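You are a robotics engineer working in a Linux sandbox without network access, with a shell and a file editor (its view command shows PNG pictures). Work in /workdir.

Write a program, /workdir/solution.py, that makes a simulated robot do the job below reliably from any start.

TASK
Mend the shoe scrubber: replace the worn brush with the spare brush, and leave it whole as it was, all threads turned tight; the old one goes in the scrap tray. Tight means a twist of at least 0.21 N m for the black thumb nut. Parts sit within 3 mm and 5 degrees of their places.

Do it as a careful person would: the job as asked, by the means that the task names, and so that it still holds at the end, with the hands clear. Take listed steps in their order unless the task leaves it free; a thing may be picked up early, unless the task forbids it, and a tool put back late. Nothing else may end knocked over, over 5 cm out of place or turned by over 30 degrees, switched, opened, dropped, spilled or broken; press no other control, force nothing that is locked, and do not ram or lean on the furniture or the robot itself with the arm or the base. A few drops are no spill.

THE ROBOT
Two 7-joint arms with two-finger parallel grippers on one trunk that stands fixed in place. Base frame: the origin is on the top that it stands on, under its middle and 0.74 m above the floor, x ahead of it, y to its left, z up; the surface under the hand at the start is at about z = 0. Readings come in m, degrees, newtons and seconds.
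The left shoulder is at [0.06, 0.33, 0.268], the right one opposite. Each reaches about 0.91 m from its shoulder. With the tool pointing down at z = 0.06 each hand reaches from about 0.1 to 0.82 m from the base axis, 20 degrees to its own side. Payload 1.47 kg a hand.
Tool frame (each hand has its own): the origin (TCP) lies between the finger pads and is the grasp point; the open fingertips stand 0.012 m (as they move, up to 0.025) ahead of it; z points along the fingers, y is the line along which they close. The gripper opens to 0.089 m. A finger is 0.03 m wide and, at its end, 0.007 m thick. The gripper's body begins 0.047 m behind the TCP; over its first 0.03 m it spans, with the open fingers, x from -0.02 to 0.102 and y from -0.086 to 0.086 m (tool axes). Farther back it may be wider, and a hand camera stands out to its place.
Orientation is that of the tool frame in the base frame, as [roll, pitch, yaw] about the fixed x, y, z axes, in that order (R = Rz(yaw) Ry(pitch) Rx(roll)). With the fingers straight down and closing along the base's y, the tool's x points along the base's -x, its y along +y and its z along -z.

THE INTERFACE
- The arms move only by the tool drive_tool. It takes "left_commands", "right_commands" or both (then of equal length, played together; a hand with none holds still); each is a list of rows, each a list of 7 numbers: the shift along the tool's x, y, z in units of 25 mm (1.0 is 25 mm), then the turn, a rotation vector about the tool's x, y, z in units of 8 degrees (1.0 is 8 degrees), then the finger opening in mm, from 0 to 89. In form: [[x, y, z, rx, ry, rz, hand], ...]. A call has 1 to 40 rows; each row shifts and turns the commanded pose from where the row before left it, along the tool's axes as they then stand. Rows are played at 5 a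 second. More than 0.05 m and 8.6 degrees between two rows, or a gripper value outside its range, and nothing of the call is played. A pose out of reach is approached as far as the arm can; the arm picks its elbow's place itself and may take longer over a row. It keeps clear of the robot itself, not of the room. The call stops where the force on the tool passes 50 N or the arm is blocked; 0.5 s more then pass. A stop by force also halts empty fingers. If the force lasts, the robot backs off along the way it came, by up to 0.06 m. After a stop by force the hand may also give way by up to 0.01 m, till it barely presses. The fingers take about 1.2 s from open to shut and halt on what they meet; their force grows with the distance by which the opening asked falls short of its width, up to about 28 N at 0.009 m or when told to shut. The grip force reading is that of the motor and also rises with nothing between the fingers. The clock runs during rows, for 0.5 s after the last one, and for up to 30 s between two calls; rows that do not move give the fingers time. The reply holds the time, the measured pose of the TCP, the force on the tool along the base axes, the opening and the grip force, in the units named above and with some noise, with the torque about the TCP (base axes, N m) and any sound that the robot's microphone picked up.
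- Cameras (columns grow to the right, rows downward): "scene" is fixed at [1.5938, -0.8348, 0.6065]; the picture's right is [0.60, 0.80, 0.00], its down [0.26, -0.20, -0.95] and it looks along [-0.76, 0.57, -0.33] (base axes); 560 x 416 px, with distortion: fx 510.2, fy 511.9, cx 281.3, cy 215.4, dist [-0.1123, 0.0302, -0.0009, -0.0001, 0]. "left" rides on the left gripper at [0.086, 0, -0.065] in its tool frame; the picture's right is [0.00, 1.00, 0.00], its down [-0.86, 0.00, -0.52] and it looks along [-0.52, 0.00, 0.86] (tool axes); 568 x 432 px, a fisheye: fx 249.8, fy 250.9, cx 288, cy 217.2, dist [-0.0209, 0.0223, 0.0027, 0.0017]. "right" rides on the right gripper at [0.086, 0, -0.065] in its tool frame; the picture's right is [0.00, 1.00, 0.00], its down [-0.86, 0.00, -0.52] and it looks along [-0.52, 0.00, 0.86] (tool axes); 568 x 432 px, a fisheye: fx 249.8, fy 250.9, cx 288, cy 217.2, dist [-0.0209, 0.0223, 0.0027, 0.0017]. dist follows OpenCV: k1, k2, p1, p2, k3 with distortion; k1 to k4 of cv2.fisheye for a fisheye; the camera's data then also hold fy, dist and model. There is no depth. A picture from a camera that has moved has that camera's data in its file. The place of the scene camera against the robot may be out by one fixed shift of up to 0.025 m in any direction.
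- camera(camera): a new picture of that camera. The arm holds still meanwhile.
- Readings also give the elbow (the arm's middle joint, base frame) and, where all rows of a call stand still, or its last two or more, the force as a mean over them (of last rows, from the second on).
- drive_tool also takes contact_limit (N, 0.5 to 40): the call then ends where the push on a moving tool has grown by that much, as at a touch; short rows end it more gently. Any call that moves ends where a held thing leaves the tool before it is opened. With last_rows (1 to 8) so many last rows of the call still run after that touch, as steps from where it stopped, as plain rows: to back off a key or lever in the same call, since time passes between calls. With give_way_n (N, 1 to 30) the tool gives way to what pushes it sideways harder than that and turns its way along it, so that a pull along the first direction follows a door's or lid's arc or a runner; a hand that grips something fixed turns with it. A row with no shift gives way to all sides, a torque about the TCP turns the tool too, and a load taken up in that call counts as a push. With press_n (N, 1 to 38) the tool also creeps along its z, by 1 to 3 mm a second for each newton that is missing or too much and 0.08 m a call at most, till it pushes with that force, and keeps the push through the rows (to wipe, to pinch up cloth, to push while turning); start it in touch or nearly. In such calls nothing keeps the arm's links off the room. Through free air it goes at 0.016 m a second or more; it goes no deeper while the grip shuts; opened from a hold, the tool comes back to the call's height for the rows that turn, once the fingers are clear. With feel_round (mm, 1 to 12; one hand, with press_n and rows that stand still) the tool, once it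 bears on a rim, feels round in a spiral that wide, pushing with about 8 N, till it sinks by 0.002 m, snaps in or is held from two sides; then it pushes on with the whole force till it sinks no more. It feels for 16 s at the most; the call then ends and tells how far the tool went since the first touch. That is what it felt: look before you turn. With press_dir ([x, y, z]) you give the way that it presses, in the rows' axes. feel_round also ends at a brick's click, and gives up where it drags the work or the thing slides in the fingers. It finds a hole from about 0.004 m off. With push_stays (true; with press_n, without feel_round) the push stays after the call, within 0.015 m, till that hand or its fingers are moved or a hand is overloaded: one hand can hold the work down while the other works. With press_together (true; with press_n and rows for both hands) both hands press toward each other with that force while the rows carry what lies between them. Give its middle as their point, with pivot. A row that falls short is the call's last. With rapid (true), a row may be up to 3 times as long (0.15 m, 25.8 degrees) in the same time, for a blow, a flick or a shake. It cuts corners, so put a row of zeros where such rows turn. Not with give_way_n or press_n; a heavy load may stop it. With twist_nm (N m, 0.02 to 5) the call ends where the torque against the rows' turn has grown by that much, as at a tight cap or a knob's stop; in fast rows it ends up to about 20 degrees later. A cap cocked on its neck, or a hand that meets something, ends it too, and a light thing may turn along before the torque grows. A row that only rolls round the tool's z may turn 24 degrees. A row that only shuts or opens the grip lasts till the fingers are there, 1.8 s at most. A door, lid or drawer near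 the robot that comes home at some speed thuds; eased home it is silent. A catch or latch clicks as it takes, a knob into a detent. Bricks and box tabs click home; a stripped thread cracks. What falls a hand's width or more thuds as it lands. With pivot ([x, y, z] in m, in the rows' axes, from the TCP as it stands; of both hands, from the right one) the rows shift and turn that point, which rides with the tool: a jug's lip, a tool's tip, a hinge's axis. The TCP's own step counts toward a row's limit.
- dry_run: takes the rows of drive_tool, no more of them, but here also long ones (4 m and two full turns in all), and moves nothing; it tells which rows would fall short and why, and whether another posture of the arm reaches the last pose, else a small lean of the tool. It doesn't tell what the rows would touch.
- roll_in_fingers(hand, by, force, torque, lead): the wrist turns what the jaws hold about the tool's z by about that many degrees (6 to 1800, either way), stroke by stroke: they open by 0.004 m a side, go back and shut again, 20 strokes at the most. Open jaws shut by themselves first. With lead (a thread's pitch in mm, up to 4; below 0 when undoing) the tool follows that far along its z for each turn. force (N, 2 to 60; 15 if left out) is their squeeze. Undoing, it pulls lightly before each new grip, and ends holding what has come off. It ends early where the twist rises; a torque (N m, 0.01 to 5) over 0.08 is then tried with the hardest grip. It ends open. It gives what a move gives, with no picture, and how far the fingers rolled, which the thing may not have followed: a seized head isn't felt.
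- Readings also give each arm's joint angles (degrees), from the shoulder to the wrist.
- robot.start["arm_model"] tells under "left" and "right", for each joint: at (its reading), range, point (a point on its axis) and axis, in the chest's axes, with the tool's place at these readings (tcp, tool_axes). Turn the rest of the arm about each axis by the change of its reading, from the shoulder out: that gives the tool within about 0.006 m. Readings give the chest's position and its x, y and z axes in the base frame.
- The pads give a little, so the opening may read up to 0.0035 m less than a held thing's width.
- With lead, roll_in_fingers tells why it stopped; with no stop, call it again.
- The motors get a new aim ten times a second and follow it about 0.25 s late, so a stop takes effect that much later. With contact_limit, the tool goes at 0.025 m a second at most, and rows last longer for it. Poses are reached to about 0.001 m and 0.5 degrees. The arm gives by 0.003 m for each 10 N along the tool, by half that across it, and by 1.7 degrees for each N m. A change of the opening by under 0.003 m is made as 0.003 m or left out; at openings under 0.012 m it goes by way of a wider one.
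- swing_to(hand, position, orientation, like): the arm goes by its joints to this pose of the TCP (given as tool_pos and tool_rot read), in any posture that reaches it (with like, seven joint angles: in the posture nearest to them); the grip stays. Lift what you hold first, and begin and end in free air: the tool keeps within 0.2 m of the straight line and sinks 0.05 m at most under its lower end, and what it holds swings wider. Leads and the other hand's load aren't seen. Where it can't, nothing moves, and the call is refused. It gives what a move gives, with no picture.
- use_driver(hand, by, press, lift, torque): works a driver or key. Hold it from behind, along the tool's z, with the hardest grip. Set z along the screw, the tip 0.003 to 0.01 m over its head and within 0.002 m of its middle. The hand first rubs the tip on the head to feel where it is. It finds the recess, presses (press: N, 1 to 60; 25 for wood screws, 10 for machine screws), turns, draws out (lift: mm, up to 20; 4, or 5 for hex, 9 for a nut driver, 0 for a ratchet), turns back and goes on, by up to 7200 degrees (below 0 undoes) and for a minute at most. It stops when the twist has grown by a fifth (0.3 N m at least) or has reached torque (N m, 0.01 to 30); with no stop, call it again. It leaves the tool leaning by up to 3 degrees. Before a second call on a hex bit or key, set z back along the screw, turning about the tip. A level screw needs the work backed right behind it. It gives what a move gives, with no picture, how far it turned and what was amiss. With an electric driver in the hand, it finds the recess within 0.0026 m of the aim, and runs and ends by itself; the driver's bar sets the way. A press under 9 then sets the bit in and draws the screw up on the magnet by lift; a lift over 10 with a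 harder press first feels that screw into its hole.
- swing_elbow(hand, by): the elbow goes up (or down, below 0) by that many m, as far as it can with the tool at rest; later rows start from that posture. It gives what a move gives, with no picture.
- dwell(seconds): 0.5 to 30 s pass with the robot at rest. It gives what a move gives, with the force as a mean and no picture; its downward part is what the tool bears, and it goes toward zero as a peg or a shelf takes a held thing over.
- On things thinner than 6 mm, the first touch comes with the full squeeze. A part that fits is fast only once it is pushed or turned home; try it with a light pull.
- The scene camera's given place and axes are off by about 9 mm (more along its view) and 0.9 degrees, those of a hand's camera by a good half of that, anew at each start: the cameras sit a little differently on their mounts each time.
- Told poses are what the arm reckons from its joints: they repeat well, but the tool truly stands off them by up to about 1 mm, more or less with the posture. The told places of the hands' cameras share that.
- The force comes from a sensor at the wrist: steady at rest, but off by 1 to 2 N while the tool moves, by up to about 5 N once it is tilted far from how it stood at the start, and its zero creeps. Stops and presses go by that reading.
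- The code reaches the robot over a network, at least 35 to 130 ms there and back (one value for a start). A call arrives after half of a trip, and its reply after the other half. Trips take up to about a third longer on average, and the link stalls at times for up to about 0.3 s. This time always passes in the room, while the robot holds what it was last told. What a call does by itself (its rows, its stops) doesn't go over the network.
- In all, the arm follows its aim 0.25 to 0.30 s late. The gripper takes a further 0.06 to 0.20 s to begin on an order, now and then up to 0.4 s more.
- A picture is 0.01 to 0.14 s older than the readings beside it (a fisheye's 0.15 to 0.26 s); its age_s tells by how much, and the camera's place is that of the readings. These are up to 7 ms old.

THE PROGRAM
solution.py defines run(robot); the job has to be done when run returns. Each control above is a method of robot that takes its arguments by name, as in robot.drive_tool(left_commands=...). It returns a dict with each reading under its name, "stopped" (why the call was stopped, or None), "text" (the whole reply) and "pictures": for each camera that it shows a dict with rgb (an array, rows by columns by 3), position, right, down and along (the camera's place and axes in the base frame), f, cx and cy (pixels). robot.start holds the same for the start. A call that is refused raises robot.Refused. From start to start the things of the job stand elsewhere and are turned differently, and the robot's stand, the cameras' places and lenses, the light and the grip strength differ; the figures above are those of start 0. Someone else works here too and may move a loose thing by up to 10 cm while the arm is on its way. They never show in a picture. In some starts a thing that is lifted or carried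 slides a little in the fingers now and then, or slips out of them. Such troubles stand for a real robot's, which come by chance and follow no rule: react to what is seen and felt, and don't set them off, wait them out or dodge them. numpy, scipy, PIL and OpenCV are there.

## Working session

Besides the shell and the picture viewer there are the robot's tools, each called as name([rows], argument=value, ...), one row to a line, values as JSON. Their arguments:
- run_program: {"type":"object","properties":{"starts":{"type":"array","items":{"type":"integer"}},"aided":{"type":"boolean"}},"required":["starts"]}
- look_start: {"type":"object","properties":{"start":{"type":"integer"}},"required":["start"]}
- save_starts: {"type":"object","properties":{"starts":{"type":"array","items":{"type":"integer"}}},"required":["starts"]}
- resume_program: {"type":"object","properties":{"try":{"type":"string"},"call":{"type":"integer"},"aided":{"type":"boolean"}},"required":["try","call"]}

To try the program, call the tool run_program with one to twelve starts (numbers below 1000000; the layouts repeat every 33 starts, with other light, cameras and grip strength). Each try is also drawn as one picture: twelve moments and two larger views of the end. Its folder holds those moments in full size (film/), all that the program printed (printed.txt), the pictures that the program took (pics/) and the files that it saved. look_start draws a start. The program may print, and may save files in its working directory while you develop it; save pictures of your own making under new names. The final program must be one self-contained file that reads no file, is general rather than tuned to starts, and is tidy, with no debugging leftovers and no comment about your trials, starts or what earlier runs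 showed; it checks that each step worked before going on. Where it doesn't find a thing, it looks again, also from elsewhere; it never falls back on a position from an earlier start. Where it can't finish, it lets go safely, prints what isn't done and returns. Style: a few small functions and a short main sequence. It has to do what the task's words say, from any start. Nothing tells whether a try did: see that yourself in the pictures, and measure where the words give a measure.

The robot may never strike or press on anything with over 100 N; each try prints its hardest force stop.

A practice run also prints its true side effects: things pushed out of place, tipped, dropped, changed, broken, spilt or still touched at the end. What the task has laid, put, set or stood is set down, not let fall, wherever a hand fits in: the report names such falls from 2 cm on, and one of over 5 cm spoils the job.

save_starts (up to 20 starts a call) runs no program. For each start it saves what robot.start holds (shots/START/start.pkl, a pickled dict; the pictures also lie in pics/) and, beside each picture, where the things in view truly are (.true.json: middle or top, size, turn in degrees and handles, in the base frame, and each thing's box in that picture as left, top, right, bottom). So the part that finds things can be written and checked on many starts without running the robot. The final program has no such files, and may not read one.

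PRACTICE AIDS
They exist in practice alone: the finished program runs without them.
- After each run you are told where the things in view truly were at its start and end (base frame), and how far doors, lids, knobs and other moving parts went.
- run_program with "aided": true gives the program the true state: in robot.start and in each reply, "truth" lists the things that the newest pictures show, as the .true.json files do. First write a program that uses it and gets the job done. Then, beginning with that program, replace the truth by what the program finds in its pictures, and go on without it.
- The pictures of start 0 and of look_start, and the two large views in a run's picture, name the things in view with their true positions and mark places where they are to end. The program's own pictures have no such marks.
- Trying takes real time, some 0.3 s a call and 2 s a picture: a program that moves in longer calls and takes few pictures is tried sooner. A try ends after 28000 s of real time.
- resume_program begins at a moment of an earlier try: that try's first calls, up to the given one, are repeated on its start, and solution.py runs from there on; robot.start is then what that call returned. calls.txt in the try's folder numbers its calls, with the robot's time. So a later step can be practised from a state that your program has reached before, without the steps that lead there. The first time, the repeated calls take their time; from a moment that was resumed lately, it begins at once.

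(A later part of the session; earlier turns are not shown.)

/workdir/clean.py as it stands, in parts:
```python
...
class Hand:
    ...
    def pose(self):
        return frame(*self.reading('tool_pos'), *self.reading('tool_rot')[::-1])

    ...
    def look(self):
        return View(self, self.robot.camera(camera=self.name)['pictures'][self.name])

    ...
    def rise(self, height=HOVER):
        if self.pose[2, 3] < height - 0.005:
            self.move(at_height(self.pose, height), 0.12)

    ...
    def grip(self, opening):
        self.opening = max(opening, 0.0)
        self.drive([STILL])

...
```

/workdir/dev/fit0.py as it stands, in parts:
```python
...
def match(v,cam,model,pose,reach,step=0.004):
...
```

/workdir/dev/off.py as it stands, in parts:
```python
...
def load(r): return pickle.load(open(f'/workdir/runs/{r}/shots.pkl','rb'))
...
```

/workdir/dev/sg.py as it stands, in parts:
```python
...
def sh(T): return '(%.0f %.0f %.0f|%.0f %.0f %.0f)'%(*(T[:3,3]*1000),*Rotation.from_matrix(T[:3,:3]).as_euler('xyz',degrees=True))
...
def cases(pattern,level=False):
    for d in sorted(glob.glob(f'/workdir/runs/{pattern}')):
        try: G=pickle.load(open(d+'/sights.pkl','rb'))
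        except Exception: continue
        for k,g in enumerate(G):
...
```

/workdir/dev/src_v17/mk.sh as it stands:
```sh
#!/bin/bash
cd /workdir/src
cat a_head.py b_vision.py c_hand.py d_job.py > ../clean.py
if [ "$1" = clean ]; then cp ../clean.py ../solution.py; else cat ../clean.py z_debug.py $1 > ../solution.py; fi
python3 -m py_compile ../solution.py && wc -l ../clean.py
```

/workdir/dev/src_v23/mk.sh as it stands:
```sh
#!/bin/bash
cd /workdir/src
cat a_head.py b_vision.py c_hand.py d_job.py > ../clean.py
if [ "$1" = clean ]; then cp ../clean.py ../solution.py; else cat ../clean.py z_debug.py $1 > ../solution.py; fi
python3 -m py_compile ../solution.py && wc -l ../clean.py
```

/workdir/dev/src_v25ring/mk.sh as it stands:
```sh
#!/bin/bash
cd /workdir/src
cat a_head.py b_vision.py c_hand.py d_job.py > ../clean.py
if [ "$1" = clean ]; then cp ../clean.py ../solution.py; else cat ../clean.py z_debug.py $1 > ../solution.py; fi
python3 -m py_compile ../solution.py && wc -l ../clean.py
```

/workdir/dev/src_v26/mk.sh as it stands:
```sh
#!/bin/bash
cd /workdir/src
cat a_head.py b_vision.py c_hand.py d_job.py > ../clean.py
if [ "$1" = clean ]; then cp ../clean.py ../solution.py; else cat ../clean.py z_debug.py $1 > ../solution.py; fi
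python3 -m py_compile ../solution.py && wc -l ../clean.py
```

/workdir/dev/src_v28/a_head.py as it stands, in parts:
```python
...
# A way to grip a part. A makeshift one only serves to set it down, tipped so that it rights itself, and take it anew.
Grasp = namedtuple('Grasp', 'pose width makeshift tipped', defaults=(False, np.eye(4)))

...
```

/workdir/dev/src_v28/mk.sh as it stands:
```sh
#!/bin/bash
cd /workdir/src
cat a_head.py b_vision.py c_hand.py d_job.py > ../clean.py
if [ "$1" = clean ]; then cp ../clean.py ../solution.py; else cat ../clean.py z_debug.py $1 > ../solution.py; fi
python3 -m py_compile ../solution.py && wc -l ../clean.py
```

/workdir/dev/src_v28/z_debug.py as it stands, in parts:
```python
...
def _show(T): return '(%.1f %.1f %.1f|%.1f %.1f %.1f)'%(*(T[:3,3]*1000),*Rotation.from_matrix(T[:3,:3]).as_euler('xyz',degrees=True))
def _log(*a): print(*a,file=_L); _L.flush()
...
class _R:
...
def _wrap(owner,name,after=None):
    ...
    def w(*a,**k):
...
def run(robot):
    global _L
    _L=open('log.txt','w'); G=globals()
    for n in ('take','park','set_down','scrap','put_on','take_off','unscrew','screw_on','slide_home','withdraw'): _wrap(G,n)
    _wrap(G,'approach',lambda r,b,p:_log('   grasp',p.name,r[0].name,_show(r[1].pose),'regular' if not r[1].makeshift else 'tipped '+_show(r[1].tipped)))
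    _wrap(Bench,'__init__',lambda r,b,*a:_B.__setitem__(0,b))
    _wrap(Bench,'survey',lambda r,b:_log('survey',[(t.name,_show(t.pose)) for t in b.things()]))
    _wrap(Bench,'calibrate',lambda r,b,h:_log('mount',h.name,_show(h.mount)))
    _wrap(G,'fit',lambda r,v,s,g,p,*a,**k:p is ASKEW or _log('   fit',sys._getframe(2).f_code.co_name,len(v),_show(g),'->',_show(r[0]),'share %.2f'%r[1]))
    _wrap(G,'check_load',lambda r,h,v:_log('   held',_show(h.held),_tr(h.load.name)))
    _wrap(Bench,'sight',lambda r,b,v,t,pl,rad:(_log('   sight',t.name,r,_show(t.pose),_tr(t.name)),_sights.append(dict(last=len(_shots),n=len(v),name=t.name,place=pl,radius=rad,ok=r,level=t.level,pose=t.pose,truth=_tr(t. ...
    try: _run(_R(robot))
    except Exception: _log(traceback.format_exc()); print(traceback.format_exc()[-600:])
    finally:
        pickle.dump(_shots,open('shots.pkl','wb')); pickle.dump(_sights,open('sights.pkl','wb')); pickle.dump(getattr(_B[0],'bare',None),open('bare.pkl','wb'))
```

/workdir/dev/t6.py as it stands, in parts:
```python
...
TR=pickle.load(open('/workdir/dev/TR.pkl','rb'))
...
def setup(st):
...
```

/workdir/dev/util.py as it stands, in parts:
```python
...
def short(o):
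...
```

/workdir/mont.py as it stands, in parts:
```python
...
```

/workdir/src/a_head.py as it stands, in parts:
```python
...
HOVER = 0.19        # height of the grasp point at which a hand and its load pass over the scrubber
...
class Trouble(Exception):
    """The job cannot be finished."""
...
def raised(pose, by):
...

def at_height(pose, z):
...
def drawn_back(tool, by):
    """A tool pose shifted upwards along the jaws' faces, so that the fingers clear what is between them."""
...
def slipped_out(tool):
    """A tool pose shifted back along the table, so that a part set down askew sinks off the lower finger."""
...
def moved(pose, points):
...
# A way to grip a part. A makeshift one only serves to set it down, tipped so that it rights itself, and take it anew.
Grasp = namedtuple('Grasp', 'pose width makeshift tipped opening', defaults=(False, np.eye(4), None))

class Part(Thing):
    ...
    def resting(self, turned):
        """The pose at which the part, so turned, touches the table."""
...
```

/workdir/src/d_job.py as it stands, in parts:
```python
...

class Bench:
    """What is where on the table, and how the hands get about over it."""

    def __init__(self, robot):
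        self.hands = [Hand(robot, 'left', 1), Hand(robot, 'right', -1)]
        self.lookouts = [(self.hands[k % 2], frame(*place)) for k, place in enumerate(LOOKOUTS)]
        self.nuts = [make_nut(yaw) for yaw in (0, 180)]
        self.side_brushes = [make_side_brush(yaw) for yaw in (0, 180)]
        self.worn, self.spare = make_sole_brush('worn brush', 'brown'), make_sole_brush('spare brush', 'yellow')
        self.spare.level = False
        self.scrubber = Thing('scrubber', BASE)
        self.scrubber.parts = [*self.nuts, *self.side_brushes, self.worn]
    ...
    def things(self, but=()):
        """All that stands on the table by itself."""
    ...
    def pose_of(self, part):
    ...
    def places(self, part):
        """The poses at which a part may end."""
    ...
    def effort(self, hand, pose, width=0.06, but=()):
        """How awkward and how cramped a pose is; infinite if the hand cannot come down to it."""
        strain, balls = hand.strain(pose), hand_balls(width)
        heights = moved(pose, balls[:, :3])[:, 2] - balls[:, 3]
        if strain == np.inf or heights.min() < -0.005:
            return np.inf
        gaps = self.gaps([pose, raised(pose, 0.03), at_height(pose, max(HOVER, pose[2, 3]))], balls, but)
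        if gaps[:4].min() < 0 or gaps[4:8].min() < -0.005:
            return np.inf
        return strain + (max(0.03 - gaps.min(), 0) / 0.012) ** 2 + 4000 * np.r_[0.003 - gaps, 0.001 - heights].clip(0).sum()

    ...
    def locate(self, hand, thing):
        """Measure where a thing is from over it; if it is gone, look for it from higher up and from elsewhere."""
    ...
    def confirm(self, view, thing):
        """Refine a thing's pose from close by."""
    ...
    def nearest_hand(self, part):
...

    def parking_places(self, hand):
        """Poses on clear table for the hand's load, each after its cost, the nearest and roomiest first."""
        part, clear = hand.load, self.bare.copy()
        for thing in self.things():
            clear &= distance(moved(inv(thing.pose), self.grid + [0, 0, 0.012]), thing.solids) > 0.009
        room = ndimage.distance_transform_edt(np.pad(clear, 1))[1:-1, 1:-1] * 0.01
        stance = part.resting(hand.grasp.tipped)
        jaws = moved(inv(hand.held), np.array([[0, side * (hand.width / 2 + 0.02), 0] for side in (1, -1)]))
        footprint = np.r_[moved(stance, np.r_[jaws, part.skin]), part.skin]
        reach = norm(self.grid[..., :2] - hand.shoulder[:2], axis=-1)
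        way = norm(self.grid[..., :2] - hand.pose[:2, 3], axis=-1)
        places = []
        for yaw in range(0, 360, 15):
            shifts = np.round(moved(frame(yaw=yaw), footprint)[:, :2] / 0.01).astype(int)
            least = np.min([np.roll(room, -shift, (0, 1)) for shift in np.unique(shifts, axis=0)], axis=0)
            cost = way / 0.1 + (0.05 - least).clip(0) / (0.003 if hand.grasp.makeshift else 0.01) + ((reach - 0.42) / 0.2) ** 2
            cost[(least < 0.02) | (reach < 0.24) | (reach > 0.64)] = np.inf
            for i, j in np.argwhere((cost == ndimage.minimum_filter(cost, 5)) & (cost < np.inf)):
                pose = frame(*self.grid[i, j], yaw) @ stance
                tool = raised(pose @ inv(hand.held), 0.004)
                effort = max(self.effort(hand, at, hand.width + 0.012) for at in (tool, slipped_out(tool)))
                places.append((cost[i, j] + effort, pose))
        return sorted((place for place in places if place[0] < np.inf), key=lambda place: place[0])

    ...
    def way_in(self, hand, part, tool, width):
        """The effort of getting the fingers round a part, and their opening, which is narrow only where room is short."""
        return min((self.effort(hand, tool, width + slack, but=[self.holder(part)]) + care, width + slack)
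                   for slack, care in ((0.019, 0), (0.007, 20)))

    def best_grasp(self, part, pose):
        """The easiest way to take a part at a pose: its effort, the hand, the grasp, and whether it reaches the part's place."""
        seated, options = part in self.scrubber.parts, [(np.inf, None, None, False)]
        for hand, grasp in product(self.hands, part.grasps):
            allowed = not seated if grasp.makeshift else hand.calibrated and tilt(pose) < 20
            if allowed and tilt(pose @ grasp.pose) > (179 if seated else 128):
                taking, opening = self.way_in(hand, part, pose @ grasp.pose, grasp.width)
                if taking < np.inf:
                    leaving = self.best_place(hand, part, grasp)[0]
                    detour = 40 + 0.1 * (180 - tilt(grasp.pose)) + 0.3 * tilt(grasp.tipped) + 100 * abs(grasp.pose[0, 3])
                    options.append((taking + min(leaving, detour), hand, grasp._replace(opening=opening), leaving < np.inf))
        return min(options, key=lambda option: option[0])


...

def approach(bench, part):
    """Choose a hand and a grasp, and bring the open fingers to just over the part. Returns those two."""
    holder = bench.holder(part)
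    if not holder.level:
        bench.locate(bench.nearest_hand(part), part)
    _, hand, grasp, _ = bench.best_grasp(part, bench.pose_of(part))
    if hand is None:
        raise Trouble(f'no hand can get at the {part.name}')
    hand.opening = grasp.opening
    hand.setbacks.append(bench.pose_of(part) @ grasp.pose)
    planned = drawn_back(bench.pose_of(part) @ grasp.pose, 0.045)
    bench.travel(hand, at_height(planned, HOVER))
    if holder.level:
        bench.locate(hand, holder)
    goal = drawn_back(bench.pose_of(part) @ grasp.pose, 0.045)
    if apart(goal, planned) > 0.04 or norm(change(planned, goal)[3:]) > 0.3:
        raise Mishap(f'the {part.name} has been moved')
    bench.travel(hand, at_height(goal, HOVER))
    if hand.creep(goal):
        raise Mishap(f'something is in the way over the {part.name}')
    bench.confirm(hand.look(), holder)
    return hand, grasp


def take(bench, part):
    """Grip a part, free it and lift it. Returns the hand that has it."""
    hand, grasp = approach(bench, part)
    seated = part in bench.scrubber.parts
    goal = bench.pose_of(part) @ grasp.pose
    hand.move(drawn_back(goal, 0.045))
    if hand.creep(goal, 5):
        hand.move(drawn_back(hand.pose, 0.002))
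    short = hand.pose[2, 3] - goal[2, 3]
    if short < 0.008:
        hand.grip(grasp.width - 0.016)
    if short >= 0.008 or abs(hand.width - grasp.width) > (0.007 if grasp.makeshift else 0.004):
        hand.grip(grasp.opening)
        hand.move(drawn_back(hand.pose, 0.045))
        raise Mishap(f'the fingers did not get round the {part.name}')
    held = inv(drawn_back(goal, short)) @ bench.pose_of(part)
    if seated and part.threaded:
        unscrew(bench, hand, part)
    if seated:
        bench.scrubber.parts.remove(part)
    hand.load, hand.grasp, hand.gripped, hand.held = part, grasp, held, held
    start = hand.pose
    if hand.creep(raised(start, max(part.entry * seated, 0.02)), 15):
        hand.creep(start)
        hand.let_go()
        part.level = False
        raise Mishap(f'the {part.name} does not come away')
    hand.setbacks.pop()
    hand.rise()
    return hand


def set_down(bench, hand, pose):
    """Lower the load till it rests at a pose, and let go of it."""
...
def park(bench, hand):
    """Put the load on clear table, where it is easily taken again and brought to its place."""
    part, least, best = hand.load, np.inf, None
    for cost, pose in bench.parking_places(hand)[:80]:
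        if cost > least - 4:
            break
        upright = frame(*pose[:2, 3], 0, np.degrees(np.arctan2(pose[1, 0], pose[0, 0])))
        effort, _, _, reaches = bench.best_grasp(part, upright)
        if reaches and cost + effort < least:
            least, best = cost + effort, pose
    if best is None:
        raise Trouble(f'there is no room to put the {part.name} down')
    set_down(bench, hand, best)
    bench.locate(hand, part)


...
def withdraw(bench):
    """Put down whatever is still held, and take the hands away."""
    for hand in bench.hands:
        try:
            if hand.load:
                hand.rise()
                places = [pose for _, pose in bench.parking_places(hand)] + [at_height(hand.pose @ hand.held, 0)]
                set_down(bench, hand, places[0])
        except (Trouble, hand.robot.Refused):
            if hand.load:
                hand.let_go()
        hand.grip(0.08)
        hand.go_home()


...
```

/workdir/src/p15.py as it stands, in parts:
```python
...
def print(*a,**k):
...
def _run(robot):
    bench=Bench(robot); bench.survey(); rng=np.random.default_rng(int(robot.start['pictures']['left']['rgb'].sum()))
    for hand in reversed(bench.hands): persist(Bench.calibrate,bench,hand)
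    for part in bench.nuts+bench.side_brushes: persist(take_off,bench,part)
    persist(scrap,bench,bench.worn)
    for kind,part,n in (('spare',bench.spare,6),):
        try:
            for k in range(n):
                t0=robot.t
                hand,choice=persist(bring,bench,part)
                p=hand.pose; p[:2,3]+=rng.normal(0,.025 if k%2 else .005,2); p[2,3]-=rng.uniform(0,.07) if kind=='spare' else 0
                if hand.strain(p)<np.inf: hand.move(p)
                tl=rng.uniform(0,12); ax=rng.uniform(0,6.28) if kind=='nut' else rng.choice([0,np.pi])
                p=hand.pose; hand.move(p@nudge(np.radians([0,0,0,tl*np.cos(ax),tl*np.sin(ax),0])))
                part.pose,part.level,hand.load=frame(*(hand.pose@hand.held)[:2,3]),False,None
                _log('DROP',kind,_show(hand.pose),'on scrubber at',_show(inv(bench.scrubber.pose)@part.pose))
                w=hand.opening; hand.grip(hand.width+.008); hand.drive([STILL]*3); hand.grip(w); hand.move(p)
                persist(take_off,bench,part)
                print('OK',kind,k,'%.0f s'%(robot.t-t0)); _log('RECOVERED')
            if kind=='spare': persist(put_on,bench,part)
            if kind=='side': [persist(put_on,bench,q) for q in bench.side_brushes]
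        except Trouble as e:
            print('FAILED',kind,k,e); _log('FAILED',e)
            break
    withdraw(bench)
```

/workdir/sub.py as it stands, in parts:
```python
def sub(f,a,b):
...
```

```bash
cd /workdir/src; PYTHONPATH=.. python3 - <<'E'
from sub import *
sub('d_job.py',"""        gaps = self.gaps([pose, raised(pose, 0.03), at_height(pose, max(HOVER, pose[2, 3]))], balls, but)
""","""        way = [*(drawn_back(pose, by) for by in (0, 0.01, 0.02)), raised(pose, 0.03), at_height(pose, max(HOVER, pose[2, 3]))]
        gaps = self.gaps(way, balls, but)
""")
sub('d_job.py',"""    def parking_places(self, hand):
        \"\"\"Poses on clear table for the hand's load, each after its cost, the nearest and roomiest first.\"\"\"
        part, clear = hand.load, self.bare.copy()
        for thing in self.things():
""","""    def parking_places(self, hand, part, grasp, held):
        \"\"\"Poses on clear table for a part that is held so, each after its cost, the nearest and roomiest first.\"\"\"
        clear = self.bare.copy()
        for thing in self.things(but=[part]):
""")
sub('d_job.py',"""        stance = part.resting(hand.grasp.tipped)
        jaws = moved(inv(hand.held), np.array([[0, side * (hand.width / 2 + 0.02), 0] for side in (1, -1)]))
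""","""        stance = part.resting(grasp.tipped)
        jaws = moved(inv(held), np.array([[0, side * (grasp.width / 2 + 0.02), 0] for side in (1, -1)]))
""")
sub('d_job.py',"(0.003 if hand.grasp.makeshift else 0.01)","(0.003 if grasp.makeshift else 0.01)")
sub('d_job.py',"""                tool = raised(pose @ inv(hand.held), 0.004)
                effort = max(self.effort(hand, at, hand.width + 0.012) for at in (tool, slipped_out(tool)))
""","""                tool = raised(pose @ inv(held), 0.004)
                effort = max(self.effort(hand, at, grasp.width + 0.012, [part]) for at in (tool, slipped_out(tool)))
""")
sub('d_job.py',"""        \"\"\"The effort of getting the fingers round a part, and their opening, which is narrow only where room is short.\"\"\"
        return min((self.effort(hand, tool, width + slack, but=[self.holder(part)]) + care, width + slack)
                   for slack, care in ((0.019, 0), (0.007, 20)))

    def best_grasp(self, part, pose):
        \"\"\"The easiest way to take a part at a pose: its effort, the hand, the grasp, and whether it reaches the part's place.\"\"\"
        seated, options = part in self.scrubber.parts, [(np.inf, None, None, False)]
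""","""        \"\"\"The effort of getting the fingers round a part, and their opening: wide at first, and narrow by turns.\"\"\"
        odd_try = sum(len(other.setbacks) for other in self.hands) % 2
        return min((self.effort(hand, tool, width + slack, [self.holder(part)]) + 8 * (number != odd_try), width + slack)
                   for number, slack in enumerate((0.019, 0.007)))

    def ways_to_take(self, part, pose):
        \"\"\"The ways to take a part at a pose, the easiest first.\"\"\"
        seated, ways = part in self.scrubber.parts, []
""")
sub('d_job.py',"""                    options.append((taking + min(leaving, detour), hand, grasp._replace(opening=opening), leaving < np.inf))
        return min(options, key=lambda option: option[0])
""","""                    ways.append(Way(taking + min(leaving, detour), hand, grasp, opening, leaving < np.inf))
        return sorted(ways, key=lambda way: way.effort)
""")
sub('d_job.py',"""

class Bench:
""","""
Way = namedtuple('Way', 'effort hand grasp opening direct')     # a direct way gets the part to its place in one grip


class Bench:
""")
sub('a_head.py',"""Grasp = namedtuple('Grasp', 'pose width makeshift tipped opening', defaults=(False, np.eye(4), None))""","""Grasp = namedtuple('Grasp', 'pose width makeshift tipped', defaults=(False, np.eye(4)))""")
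sub('d_job.py',"""def approach(bench, part):
    \"\"\"Choose a hand and a grasp, and bring the open fingers to just over the part. Returns those two.\"\"\"
    holder = bench.holder(part)
    if not holder.level:
        bench.locate(bench.nearest_hand(part), part)
    _, hand, grasp, _ = bench.best_grasp(part, bench.pose_of(part))
    if hand is None:
        raise Trouble(f'no hand can get at the {part.name}')
    hand.opening = grasp.opening
    hand.setbacks.append(bench.pose_of(part) @ grasp.pose)
""","""def choose_way(bench, part):
    \"\"\"The easiest way to take a part that also lets it be put down again.\"\"\"
    if not bench.holder(part).level:
        bench.locate(bench.nearest_hand(part), part)
    for way in bench.ways_to_take(part, bench.pose_of(part)):
        if not way.grasp.makeshift or bench.parking_places(way.hand, part, way.grasp, inv(way.grasp.pose)):
            return way
    raise Trouble(f'no hand can get at the {part.name}')


def approach(bench, hand, part, grasp):
    \"\"\"Bring the open fingers to just over a part.\"\"\"
    holder = bench.holder(part)
""")
sub('d_job.py',"""    bench.confirm(hand.look(), holder)
    return hand, grasp
""","""    bench.confirm(hand.look(), holder)
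""")
sub('d_job.py',"""    hand, grasp = approach(bench, part)
    seated""","""    _, hand, grasp, opening, _ = choose_way(bench, part)
    hand.opening = opening
    hand.setbacks.append(bench.pose_of(part) @ grasp.pose)
    approach(bench, hand, part, grasp)
    seated""")
sub('d_job.py',"hand.grip(grasp.opening)","hand.grip(opening)")
sub('d_job.py',"""    hand.setbacks.pop()
    hand.rise()
""","""    for either in bench.hands:
        either.setbacks.clear()
    hand.rise()
""")
sub('d_job.py',"""    for cost, pose in bench.parking_places(hand)[:80]:""","""    for cost, pose in bench.parking_places(hand, part, hand.grasp, hand.held)[:80]:""")
sub('d_job.py',"""        effort, _, _, reaches = bench.best_grasp(part, upright)
        if reaches and cost + effort < least:
""","""        effort = min((way.effort for way in bench.ways_to_take(part, upright) if way.direct), default=200)
        if cost + effort < least:
""")
sub('d_job.py',"""                places = [pose for _, pose in bench.parking_places(hand)] + [at_height(hand.pose @ hand.held, 0)]
                set_down(bench, hand, places[0])
""","""                places = bench.parking_places(hand, hand.load, hand.grasp, hand.held)
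                set_down(bench, hand, places[0][1] if places else at_height(hand.pose @ hand.held, 0))
""")
sub('z_debug.py',"""_wrap(G,'approach',lambda r,b,p:_log('   grasp',p.name,r[0].name,_show(r[1].pose),'regular' if not r[1].makeshift else 'tipped '+_show(r[1].tipped)))""",
"""_wrap(G,'choose_way',lambda r,b,p:_log('   grasp',p.name,r.hand.name,_show(r.grasp.pose),'e%.0f slack %.0f'%(r.effort,1000*(r.opening-r.grasp.width)),'regular' if not r.grasp.makeshift else 'tipped '+_show(r.grasp.tipped)))""")
E
./mk.sh p15.py; cd ../dev
cat >> sg.py <<'E'
E
sed -i "s/^def sh(T)/def _bg(b,p,pose):\n    w=b.ways_to_take(p,pose); return (w[0].effort,w[0].hand,w[0].grasp,w[0].direct) if w else (np.inf,None,None,False)\nBench.best_grasp=_bg\ndef sh(T)/" sg.py
sed -i "s/^TR=pickle/def _bg(b,p,pose):\n    w=b.ways_to_take(p,pose); return (w[0].effort,w[0].hand,w[0].grasp,w[0].direct) if w else (np.inf,None,None,False)\nBench.best_grasp=_bg\nTR=pickle/" t6.py
cat > np1.py <<'E'
from sg import *
for run in sys.argv[1:]:
    d,k,g=[c for c in cases(run)][-1]
    b,t,views=setup(d,g); b.bare=pickle.load(open(d+'/bare.pkl','rb')); b.locate=lambda *a:None
    for h in b.hands: h.calibrated=True
    for i in range(4):
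        t0=time.time(); w=choose_way(b,t); print(run,'%.0f'%w.effort,w.hand.name,sh(w.grasp.pose),sh(w.grasp.tipped),'%.0f'%(1000*(w.opening-w.grasp.width)),'%.1fs'%(time.time()-t0))
        w.hand.setbacks.append(t.pose@w.grasp.pose)
E
python3 np1.py 030_start16 030_start5; (time python3 t6.py "range(33)" > t6.txt) 2>&1 | grep real; grep -cE "NONE|NOPARK" t6.txt; head -3 t6.txt | cut -c1-220; grep -E "^8 " t6.txt | cut -c1-250
```

```text
1341 ../clean.py
030_start16 70 right (0 -23 15|-90 0 0) (0 0 0|-35 0 0) 19 0.6s
030_start16 70 left (12 -25 15|90 0 -150) (0 0 0|-35 0 0) 7 0.5s
030_start16 71 left (50 -23 15|90 0 -180) (0 0 0|-35 0 0) 19 0.5s
030_start16 73 left (-50 -23 15|-90 0 0) (0 0 0|-35 0 0) 7 0.8s
030_start5 53 left (0 -0 42|180 0 -0) (0 0 0|0 0 0) 7 0.4s
030_start5 46 right (-0 0 42|180 0 180) (0 0 0|0 0 0) 7 0.4s
030_start5 55 right (0 -0 42|180 0 -0) (0 0 0|0 0 0) 7 0.4s
030_start5 60 left (0 -0 42|180 0 -0) (0 0 0|0 0 0) 7 2.2s
real	2m35.466s
0
0 9s r1.5>(0.46,-0.03)2 r0.0>(0.43,-0.29)0 r1.6>(0.32,-0.10)2 r0.4>(0.23,-0.13)1 r0.4>(0.53,0.06)11 r2.5>0.4 2/46 1/88 2/42 0/40
1 5s l0.0>(0.30,-0.07)1 l0.6>(0.48,0.51)1 l0.2>(0.27,0.47)1 l0.5>(0.57,0.55)2 l0.5>1.1 l0.6>0.5 1/105 2/56 1/24 1/32
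2 4s l0.4>(0.20,0.02)1 l0.1>(0.47,0.43)0 l0.4>(0.24,0.55)1 l0.2>(0.55,0.51)1 l0.7>0.8 l0.0>0.7 1/162 1/71 1/30 0/34
8 7s r1.0>(0.42,0.01)1 r0.0>(0.40,-0.29)0 r1.2>(0.31,-0.15)2 r0.3>(0.64,-0.32)1 r0.2>(0.53,0.09)12 r1.8>0.2 2/48 1/44 1/39 0/31
```

```bash
cd /workdir/src; sed -i "s/(('spare',bench.spare,6),)/(('spare',bench.spare,5),('side',bench.side_brushes[0],2),('nut',bench.nuts[0],2))/" p15.py; ./mk.sh p15.py
```

```text
1341 ../clean.py
```

run_program(starts=[5,16,22,30], aided=true)

```text
start 5: the program ran to its end; ended at 1214 s after 611 calls; force stops 0; side effects: ss new was dropped, not set down; picture: runs/031_start5/film.png
truly, at the start (base frame, m): shoe scrubber base middle [0.232, 0.01, 0.048], turned -63.0 degrees; spare brush middle [0.403, 0.412, 0.029], turned 36.0 degrees; yellow sole brush middle [0.166, -0.023, 0.023], turned -63.0 degrees; yellow sole brush middle [0.298, 0.044, 0.023], turned -63.0 degrees; green side brush middle [0.192, 0.09, 0.052], turned 117.0 degrees; green side brush middle [0.272, -0.069, 0.052], turned -63.0 degrees; black thumb nut middle [0.183, 0.107, 0.093], turned -63.0 degrees; black thumb nut middle [0.281, -0.086, 0.094], turned -63.0 degrees; worn brush middle [0.232, 0.01, 0.023], turned -63.0 degrees; scrap top [0.442, -0.343, 0.004], turned -83.0 degrees; shoe scrubber leaflet middle [0.623, 0.036, 0.133], turned -93.0 degrees; scrap tray middle [0.442, -0.343, 0.018], turned -83.0 degrees; brush rest middle [0.381, 0.338, 0.008], turned -86.0 degrees
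truly, at the end (base frame, m): shoe scrubber base middle [0.232, 0.01, 0.048], turned -63.0 degrees; spare brush middle [0.207, -0.001, 0.028], turned -68.0 degrees; yellow sole brush middle [0.166, -0.024, 0.023], turned -63.0 degrees; yellow sole brush middle [0.299, 0.044, 0.023], turned -63.0 degrees; green side brush middle [0.564, 0.407, 0.031], turned 135.0 degrees; green side brush middle [0.273, -0.253, 0.031], turned -15.0 degrees; black thumb nut middle [0.369, 0.141, 0.011], turned 82.0 degrees; black thumb nut middle [0.391, -0.149, 0.011], turned 37.0 degrees; worn brush middle [0.443, -0.343, 0.02], turned 97.0 degrees; scrap top [0.442, -0.343, 0.004], turned -83.0 degrees
OK spare 0 178 s
OK spare 1 111 s
OK spare 2 85 s
OK spare 3 107 s
FAILED spare 4 the fingers did not get round the spare brush

start 16: the program ran to its end; ended at 1668 s after 803 calls; force stops 0; side effects: none; picture: runs/031_start16/film.png
truly, at the start (base frame, m): shoe scrubber base middle [0.224, 0.097, 0.048], turned -107.0 degrees; spare brush middle [0.374, 0.502, 0.025], turned -83.0 degrees; yellow sole brush middle [0.153, 0.119, 0.023], turned -107.0 degrees; yellow sole brush middle [0.294, 0.075, 0.023], turned -107.0 degrees; green side brush middle [0.25, 0.182, 0.052], turned 73.0 degrees; green side brush middle [0.197, 0.012, 0.052], turned -107.0 degrees; black thumb nut middle [0.256, 0.2, 0.093], turned -107.0 degrees; black thumb nut middle [0.191, -0.006, 0.094], turned -107.0 degrees; worn brush middle [0.224, 0.097, 0.023], turned -107.0 degrees; scrap top [0.412, -0.219, 0.004], turned -95.0 degrees; brush rest middle [0.307, 0.444, 0.008], turned -112.0 degrees; shoe scrubber leaflet middle [0.57, 0.144, 0.133], turned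 -86.0 degrees; scrap tray middle [0.412, -0.219, 0.018], turned -95.0 degrees
truly, at the end (base frame, m): shoe scrubber base middle [0.224, 0.097, 0.048], turned -107.0 degrees; spare brush middle [0.223, 0.097, 0.023], turned -107.0 degrees; yellow sole brush middle [0.152, 0.119, 0.023], turned -107.0 degrees; yellow sole brush middle [0.295, 0.074, 0.023], turned -107.0 degrees; green side brush middle [0.25, 0.182, 0.052], turned 73.0 degrees; green side brush middle [0.198, 0.012, 0.052], turned -107.0 degrees; black thumb nut middle [0.175, 0.075, 0.018], turned -57.0 degrees; black thumb nut middle [0.389, -0.02, 0.011], turned -25.0 degrees; worn brush middle [0.428, -0.223, 0.02], turned -96.0 degrees; scrap top [0.412, -0.219, 0.004], turned -95.0 degrees; brush rest middle [0.311, 0.444, 0.008], turned -112.0 degrees
OK spare 0 104 s
OK spare 1 136 s
OK spare 2 100 s
OK spare 3 94 s
OK spare 4 105 s
OK side 0 136 s
OK side 1 101 s
FAILED nut 0 the thumb nut cannot be found

start 22: the program ran to its end; ended at 1470 s after 663 calls; force stops 0; side effects: ss new was dropped, not set down; picture: runs/031_start22/film.png
truly, at the start (base frame, m): shoe scrubber base middle [0.198, 0.032, 0.048], turned -97.0 degrees; spare brush middle [0.364, 0.315, 0.024], turned -12.0 degrees; yellow sole brush middle [0.125, 0.041, 0.023], turned -97.0 degrees; yellow sole brush middle [0.272, 0.022, 0.023], turned -97.0 degrees; green side brush middle [0.21, 0.12, 0.052], turned 83.0 degrees; green side brush middle [0.187, -0.057, 0.052], turned -97.0 degrees; black thumb nut middle [0.212, 0.139, 0.093], turned -97.0 degrees; black thumb nut middle [0.184, -0.075, 0.093], turned -97.0 degrees; worn brush middle [0.198, 0.032, 0.023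], turned -97.0 degrees; scrap top [0.45, -0.297, 0.004], turned -86.0 degrees; shoe scrubber leaflet middle [0.589, 0.07, 0.133], turned -87.0 degrees; brush rest middle [0.405, 0.325, 0.008], turned -85.0 degrees; scrap tray middle [0.45, -0.297, 0.018], turned -86.0 degrees
truly, at the end (base frame, m): shoe scrubber base middle [0.198, 0.032, 0.048], turned -97.0 degrees; spare brush middle [0.197, 0.032, 0.023], turned -98.0 degrees; yellow sole brush middle [0.123, 0.041, 0.023], turned -97.0 degrees; yellow sole brush middle [0.271, 0.022, 0.023], turned -97.0 degrees; green side brush middle [0.325, 0.502, 0.031], turned 90.0 degrees; green side brush middle [0.273, -0.255, 0.031], turned -15.0 degrees; black thumb nut middle [0.342, -0.074, 0.011], turned -5.0 degrees; worn brush middle [0.449, -0.295, 0.02], turned -86.0 degrees; scrap top [0.45, -0.297, 0.004], turned -86.0 degrees
OK spare 0 126 s
OK spare 1 121 s
OK spare 2 85 s
OK spare 3 93 s
OK spare 4 298 s
FAILED side 0 the side brush cannot be found

start 30: the program ran to its end; ended at 1371 s after 711 calls; force stops 1, the hardest at 60 N; side effects: none; picture: runs/031_start30/film.png
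truly, at the start (base frame, m): shoe scrubber base middle [0.267, 0.088, 0.048], turned -99.0 degrees; spare brush middle [0.329, 0.443, 0.028], turned -174.0 degrees; yellow sole brush middle [0.194, 0.099, 0.023], turned -99.0 degrees; yellow sole brush middle [0.34, 0.077, 0.023], turned -99.0 degrees; green side brush middle [0.28, 0.176, 0.052], turned 81.0 degrees; green side brush middle [0.254, 0.0, 0.052], turned -99.0 degrees; black thumb nut middle [0.283, 0.194, 0.093], turned -99.0 degrees; black thumb nut middle [0.251, -0.019, 0.094], turned -99.0 degrees; worn brush middle [0.267, 0.088, 0.023], turned -99.0 degrees; scrap top [0.33, -0.23, 0.004], turned -62.0 degrees; shoe scrubber leaflet middle [0.526, 0.154, 0.133], turned -93.0 degrees; brush rest middle [0.331, 0.371, 0.008], turned -90.0 degrees; scrap tray middle [0.33, -0.23, 0.018], turned -62.0 degrees
truly, at the end (base frame, m): shoe scrubber base middle [0.267, 0.088, 0.048], turned -99.0 degrees; spare brush middle [0.267, 0.088, 0.023], turned 81.0 degrees; yellow sole brush middle [0.193, 0.098, 0.023], turned -99.0 degrees; yellow sole brush middle [0.34, 0.076, 0.023], turned -99.0 degrees; green side brush middle [0.281, 0.175, 0.052], turned 82.0 degrees; green side brush middle [0.254, 0.0, 0.052], turned -98.0 degrees; black thumb nut middle [0.14, 0.316, 0.015], turned -43.0 degrees; black thumb nut middle [0.431, -0.131, 0.011], turned -48.0 degrees; worn brush middle [0.344, -0.223, 0.02], turned 118.0 degrees; scrap top [0.33, -0.23, 0.004], turned -62.0 degrees
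solution.py:1385: UserWarning: Gimbal lock detected. Setting third angle to zero since it is not possible to uniquely determine all angles.
  if after: after(r,*a,**k)
OK spare 0 129 s
OK spare 1 83 s
OK spare 2 79 s
OK spare 3 75 s
OK spare 4 78 s
OK side 0 107 s
OK side 1 96 s
FAILED nut 0 no hand can get at the thumb nut
```

```bash
cd /workdir; cp -r src dev/src_v31; for s in 5 22; do echo == $s; n=$(grep -n "^DROP" runs/031_start$s/log.txt | tail -1 | cut -d: -f1); tail -n +$n runs/031_start$s/log.txt | grep -E "DROP|sight s[pi]|grasp|creep<take|grip<take" | sed -E -e 's/ q \[[^]]*\]//' -e 's/stopped in row.*/TOUCH/' -e 's/<bring|<take_off|<persist//g' -e 's/ F \[[^]]*\] Tz [-0-9.]*//' -e 's/(spare|side) brush //' | head -18 | cut -c1-140; done; echo == 30; grep -nE "the hardest|force on the tool passed|blocked|50 N" runs/031_start30/log.txt | head -3 | cut -c1-330
```

```text
== 5
DROP spare (237.0 24.6 180.8|174.5 0.2 -62.5) on scrubber at (3.6 8.2 0.0|0.0 0.0 62.7)
   sight True (210.5 -0.1 11.4|14.0 -0.4 -67.7) [([0.207, -0.001, 0.028], -68.0, 17)]
   grasp right (-0.0 0.0 42.0|180.0 0.0 180.0) e88 slack 7 tipped (0.0 0.0 0.0|0.0 0.0 0.0)
  #478 t972 r creep<take n10 [197.3, -4.5, 68.1] [165.9, 0.4, 111.8] w 0.0389 TOUCH
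  #480 t974 r grip<take n1 [196.9, -4.6, 70.2] [165.9, 0.4, 111.9] w 0.0392 
   sight True (210.0 0.1 13.0|16.9 0.0 -67.9) [([0.207, -0.001, 0.028], -68.0, 17)]
   grasp right (0.0 -0.0 42.0|180.0 0.0 -0.0) e89 slack 7 tipped (0.0 0.0 0.0|0.0 0.0 0.0)
  #494 t996 r creep<take n10 [195.1, -6.2, 69.3] [-163.1, -0.5, -67.7] w 0.0389 TOUCH
  #496 t998 r grip<take n1 [193.7, -6.7, 70.2] [-163.1, -0.5, -67.7] w 0.0392 
   sight True (209.9 0.2 13.4|15.3 -0.3 -67.9) [([0.207, -0.001, 0.028], -68.0, 17)]
   grasp left (0.0 -0.0 42.0|180.0 0.0 -0.0) e88 slack 7 tipped (0.0 0.0 0.0|0.0 0.0 0.0)
  #513 t1036 l creep<take n11 [197.5, -5.4, 69.0] [-164.8, -0.3, -67.5] w 0.0389 TOUCH
  #515 t1038 l grip<take n1 [196.5, -5.8, 71.0] [-164.8, -0.3, -67.5] w 0.0389 
   sight True (211.2 0.5 12.5|18.7 -0.4 -67.5) [([0.207, -0.001, 0.028], -68.0, 17)]
   grasp right (-0.0 0.0 42.0|180.0 0.0 180.0) e112 slack 7 tipped (0.0 0.0 0.0|0.0 0.0 0.0)
  #531 t1070 r creep<take n11 [193.3, -6.0, 69.7] [161.1, 0.6, 112.0] w 0.0392 TOUCH
  #533 t1072 r grip<take n1 [191.9, -6.4, 71.5] [161.0, 0.6, 112.0] w 0.0392 
   sight True (209.7 0.1 13.2|16.4 0.0 -67.8) [([0.207, -0.001, 0.028], -68.0, 17)]
== 22
DROP spare (200.1 39.3 149.7|174.7 -0.2 -97.2) on scrubber at (-6.5 1.2 0.0|0.0 0.0 -82.7)
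   sight True (203.7 26.2 13.8|23.0 0.1 82.7) [([0.21, 0.026, 0.029], -97.0, 26)]
   grasp left (-0.0 0.0 42.0|180.0 0.0 180.0) e47 slack 19 tipped (0.0 0.0 0.0|0.0 0.0 0.0)
  #544 t1076 l creep<take n11 [226.6, 22.9, 68.1] [157.0, -0.3, -98.1] w 0.0508 TOUCH
  #546 t1078 l grip<take n1 [227.4, 23.0, 70.4] [156.9, -0.4, -98.1] w 0.0508 
   sight True (203.8 26.0 14.6|23.0 -0.1 82.8) [([0.21, 0.026, 0.029], -97.0, 26)]
   grasp right (0.0 -0.0 42.0|180.0 0.0 -0.0) e46 slack 7 tipped (0.0 0.0 0.0|0.0 0.0 0.0)
  #562 t1108 r creep<take n10 [218.2, 25.2, 53.1] [-157.0, -0.1, 82.8] w 0.0392 
  #563 t1109 r grip<take n1 [218.4, 25.2, 53.1] [-157.1, -0.1, 82.8] w 0.0321 
  #564 t1111 r creep<take n5 [218.4, 25.2, 73.2] [-157.0, -0.1, 82.8] w 0.0321 
   sight True (599.4 -259.7 0.1|0.2 -0.1 -74.8) [([0.601, -0.261, 0.016], 105.0, 0)]
   grasp right (-15.0 0.0 27.0|180.0 0.0 -0.0) e2 slack 19 regular
   sight True (599.3 -259.8 0.0|0.0 0.0 -74.7) [([0.601, -0.261, 0.016], 105.0, 0)]
  #586 t1157 r creep<take n10 [596.0, -245.5, 26.4] [179.6, 0.2, -74.8] w 0.0552 
  #587 t1158 r grip<take n1 [596.0, -245.5, 26.5] [179.7, 0.2, -74.8] w 0.0356 
  #588 t1160 r creep<take n5 [595.8, -244.8, 46.6] [179.7, 0.2, -74.8] w 0.0356 
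   grasp left (0.0 -22.0 54.0|180.0 0.0 -0.0) e1 slack 19 regular
   sight False (330.4 520.6 0.0|0.0 0.0 -0.1) [([0.325, 0.502, 0.031], 90.0, 0), ([0.273, -0.255, 0.031], -15.0, 0)]
== 30
1000:  #708 t1366 l rise<go_home<withdraw n9 [248.4, 305.4, 189.5] [179.4, -0.1, 101.6] F [16.0, 5.3, -2.9] Tz 0.02 w 0.0669 q [-50, -86, 41, 164, 41, 98, 62] stopped in row 2 (left hand): the force on the tool passed its limit at 60 N (the readings are from after the stop); the commanded pose is now the measured one
```

```bash
cd /workdir; for s in 16 30; do echo == $s; ./ev 031_start$s "DROP nut" 8 150; done
```

```text
== 16
DROP nut (253 191 190|-178 0 -48) on scrubber at (99 -0 0|0 0 -72)
   sight True (173 77 25|172 3 13) [([0.175, 0.075, 0.018], -57.0, 180), ([0.389, -0.02, 0.011], -25.0, 0)]
   sight True (174 76 27|178 1 -156) [([0.175, 0.075, 0.018], -57.0, 180), ([0.389, -0.02, 0.011], -25.0, 0)]
   grasp left (-6 4 -7|-0 0 -30) e380 slack 7 tipped (0 0 0|-144 -45 134)
!! take  has been moved')
   sight False (174 76 27|178 1 -156) [([0.175, 0.075, 0.018], -57.0, 180), ([0.389, -0.02, 0.011], -25.0, 0)]
   sight True (174 76 29|175 -0 -157) [([0.175, 0.075, 0.018], -57.0, 180), ([0.389, -0.02, 0.011], -25.0, 0)]
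   sight True (174 76 27|-179 -4 30) [([0.175, 0.075, 0.018], -57.0, 180), ([0.389, -0.02, 0.011], -25.0, 0)]
== 30
DROP nut (287 197 191|179 -0 -8) on scrubber at (110 -4 0|0 0 -81)
   sight True (145 325 11|89 0 -43) [([0.14, 0.316, 0.015], -43.0, 90), ([0.431, -0.131, 0.011], -48.0, 0)]
   sight True (145 324 14|89 1 -43) [([0.14, 0.316, 0.015], -43.0, 90), ([0.431, -0.131, 0.011], -48.0, 0)]
!! choose_way Trouble('no hand can get at the thumb nut')
FAILED no hand can get at the thumb nut
```

```bash
cd /workdir; n=$(grep -n "sight side brush False" runs/031_start22/log.txt | head -1 | cut -d: -f1); tail -n +$((n-6)) runs/031_start22/log.txt | grep -E "look [0-9]|sight|fit " | head -16 | cut -c1-140; grep -n "sight side" runs/031_start22/log.txt | head -2 | cut -c1-150; echo; sed -n 988,1003p runs/031_start30/log.txt | grep -v "look [0-9]" | cut -c1-175
```

```text
  #606 t1193 look 120 locate
   fit <genexpr> 1 (295.4 520.6 0.0|0.0 0.0 -0.1) -> (297.0 521.6 0.0|0.0 0.0 0.2) share 0.13
   fit <genexpr> 1 (310.4 520.6 0.0|0.0 0.0 -0.1) -> (326.2 521.6 0.0|0.0 0.0 0.2) share 0.46
   fit <genexpr> 1 (325.4 470.6 0.0|0.0 0.0 179.9) -> (326.1 471.4 0.0|0.0 0.0 -179.7) share 0.08
   sight side brush False (330.4 520.6 0.0|0.0 0.0 -0.1) [([0.325, 0.502, 0.031], 90.0, 0), ([0.273, -0.255, 0.031], -15.0, 0)]
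  #608 t1195 look 121 look_round
  #610 t1197 look 122 look_round
  #612 t1199 look 123 look_round
   sight side brush False (330.4 520.6 0.0|0.0 0.0 -0.1) [([0.325, 0.502, 0.031], 90.0, 0), ([0.273, -0.255, 0.031], -15.0, 0)]
  #614 t1230 look 124 look_round
  #616 t1232 look 125 look_round
  #618 t1234 look 126 look_round
   sight side brush False (330.4 520.6 0.0|0.0 0.0 -0.1) [([0.325, 0.502, 0.031], 90.0, 0), ([0.273, -0.255, 0.031], -15.0, 0)]
  #620 t1265 look 127 look_round
  #622 t1267 look 128 look_round
  #624 t1269 look 129 look_round
202:   sight side brush True (330.4 520.6 0.0|0.0 0.0 -0.1) [([0.331, 0.501, 0.031], 90.0, 0), ([0.187, -0.057, 0.052], -97.0, 0)]
235:   sight side brush True (289.8 -259.7 0.0|0.0 0.0 -104.8) [([0.331, 0.501, 0.031], 90.0, 0), ([0.273, -0.255, 0.031], -15.0, 0)]

   sight thumb nut True (145.6 325.1 11.8|89.3 0.5 -43.0) [([0.14, 0.316, 0.015], -43.0, 90), ([0.431, -0.131, 0.011], -48.0, 0)]
  #701 t1355 l cruise<fly<look_round n3 [239.0, 301.1, 196.1] [-179.9, 0.3, -118.8] F [-0.5, 0.3, 0.3] Tz 0.01 w 0.0144 q [3, -66, 5, 168, 4, 78, -114] 
  #703 t1357 l cruise<fly<look_round n7 [240.8, 301.7, 196.6] [179.8, 0.4, -8.8] F [-1.0, 0.7, 0.2] Tz 0.01 w 0.0144 q [-28, -73, 28, 165, 27, 86, -30] 
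  #705 t1359 l cruise<fly<look_round n7 [239.9, 302.6, 196.1] [179.7, 0.1, 101.0] F [-0.9, 0.5, 0.2] Tz 0.01 w 0.0144 q [-50, -88, 39, 164, 40, 101, 62] 
   sight thumb nut True (145.9 324.4 14.2|89.2 1.3 -43.8) [([0.14, 0.316, 0.015], -43.0, 90), ([0.431, -0.131, 0.011], -48.0, 0)]
!! choose_way Trouble('no hand can get at the thumb nut')
FAILED no hand can get at the thumb nut
>> withdraw []
  #707 t1365 l grip<withdraw<_run n1 [246.4, 304.0, 187.3] [179.2, -0.1, 101.1] F [32.7, 8.4, -27.9] Tz 0.07 w 0.0717 q [-50, -88, 41, 164, 42, 99, 62] 
  #708 t1366 l rise<go_home<withdraw n9 [248.4, 305.4, 189.5] [179.4, -0.1, 101.6] F [16.0, 5.3, -2.9] Tz 0.02 w 0.0669 q [-50, -86, 41, 164, 41, 98, 62] stopped in row 2 (lef
  #709 t1368 l swing [145.0, 650.1, 360.1] [179.7, 0.0, 75.1] q [-72, -28, -2, 122, -1, 86, 1] None
  #710 t1370 r grip<withdraw<_run n1 [145.3, -650.4, 359.8] [179.9, 0.1, -75.0] F [0.2, -1.4, -0.7] Tz -0.02 w 0.0797 q [-72, -28, -2, 122, -1, 86, 1] 
  #711 t1370 r swing [145.3, -650.4, 359.8] [179.9, 0.1, -75.0] q [-72, -28, -2, 122, -1, 86, 1] None
```

```bash
cd /workdir; cat > dev/forces.py <<'E'
import re,glob,sys,numpy as np
from collections import Counter
near=[]
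for f in sorted(glob.glob('/workdir/runs/%s/log.txt'%sys.argv[1])):
    for l in open(f):
        m=re.match(r'\s+#(\d+) t\d+ ([lr]) (\S+) n\d+ \[(.*?)\] \[(.*?)\] F \[(.*?)\] Tz \S+ w (\S+) q \[(.*?)\]',l)
        if not m: continue
        p=np.array(eval(m[4])); F=np.linalg.norm(eval(m[6])); r=np.hypot(p[0]-60,abs(p[1])-330 if (m[2]=='l')==(p[1]>0) else abs(p[1])+330)
        if F>14 and not re.match('spin|slide_home|grip<(regrip|take)|twist|creep<(unscrew|slide)',m[3]): print(f.split('/')[-2],m[1],m[3][:30],p,'F%.0f'%F,'r%.0f'%r)
        if r<215: near.append((round(r),f.split('/')[-2],m[3].split('<')[-1],round(p[2]),float(m[7]),eval(m[8])[2]))
print(len(near)); seen=set()
for n in sorted(n for n in near if n[4]>.06):
    if n[1] not in seen and len(seen)<12: seen.add(n[1]); print(n)
E
python3 dev/forces.py "0[23]*" | cut -c1-130 | tail -32; python3 mont.py runs/031_start22 "[120,121,122,123]" 4 0.7
```

```text
031_start22 455 fly<set_down<park [562.1 427.2 218.9] F49 r511
031_start30 707 grip<withdraw<_run [246.4 304.  187.3] F44 r188
031_start30 708 rise<go_home<withdraw [248.4 305.4 189.5] F17 r190
837
(174, '028_start27', 'approach', 190, 0.0812, -45)
(177, '023_start16', '_run', 190, 0.0608, 14)
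(185, '026_start303', 'run', 191, 0.0796, 17)
(187, '021_start12', '_run', 191, 0.0612, 4)
(188, '031_start30', '_run', 187, 0.0717, 41)
(192, '026_start321', 'run', 190, 0.0796, 21)
(197, '029_start12', 'approach', 191, 0.0795, 9)
(198, '028_start12', 'approach', 190, 0.0795, 9)
(198, '030_start12', 'approach', 190, 0.0795, 9)
(203, '026_start229', 'take_off', 150, 0.0607, 19)
(204, '025_start229', 'persist', 120, 0.0796, 22)
(212, '025_start217', 'put_on', 80, 0.0612, 36)
```

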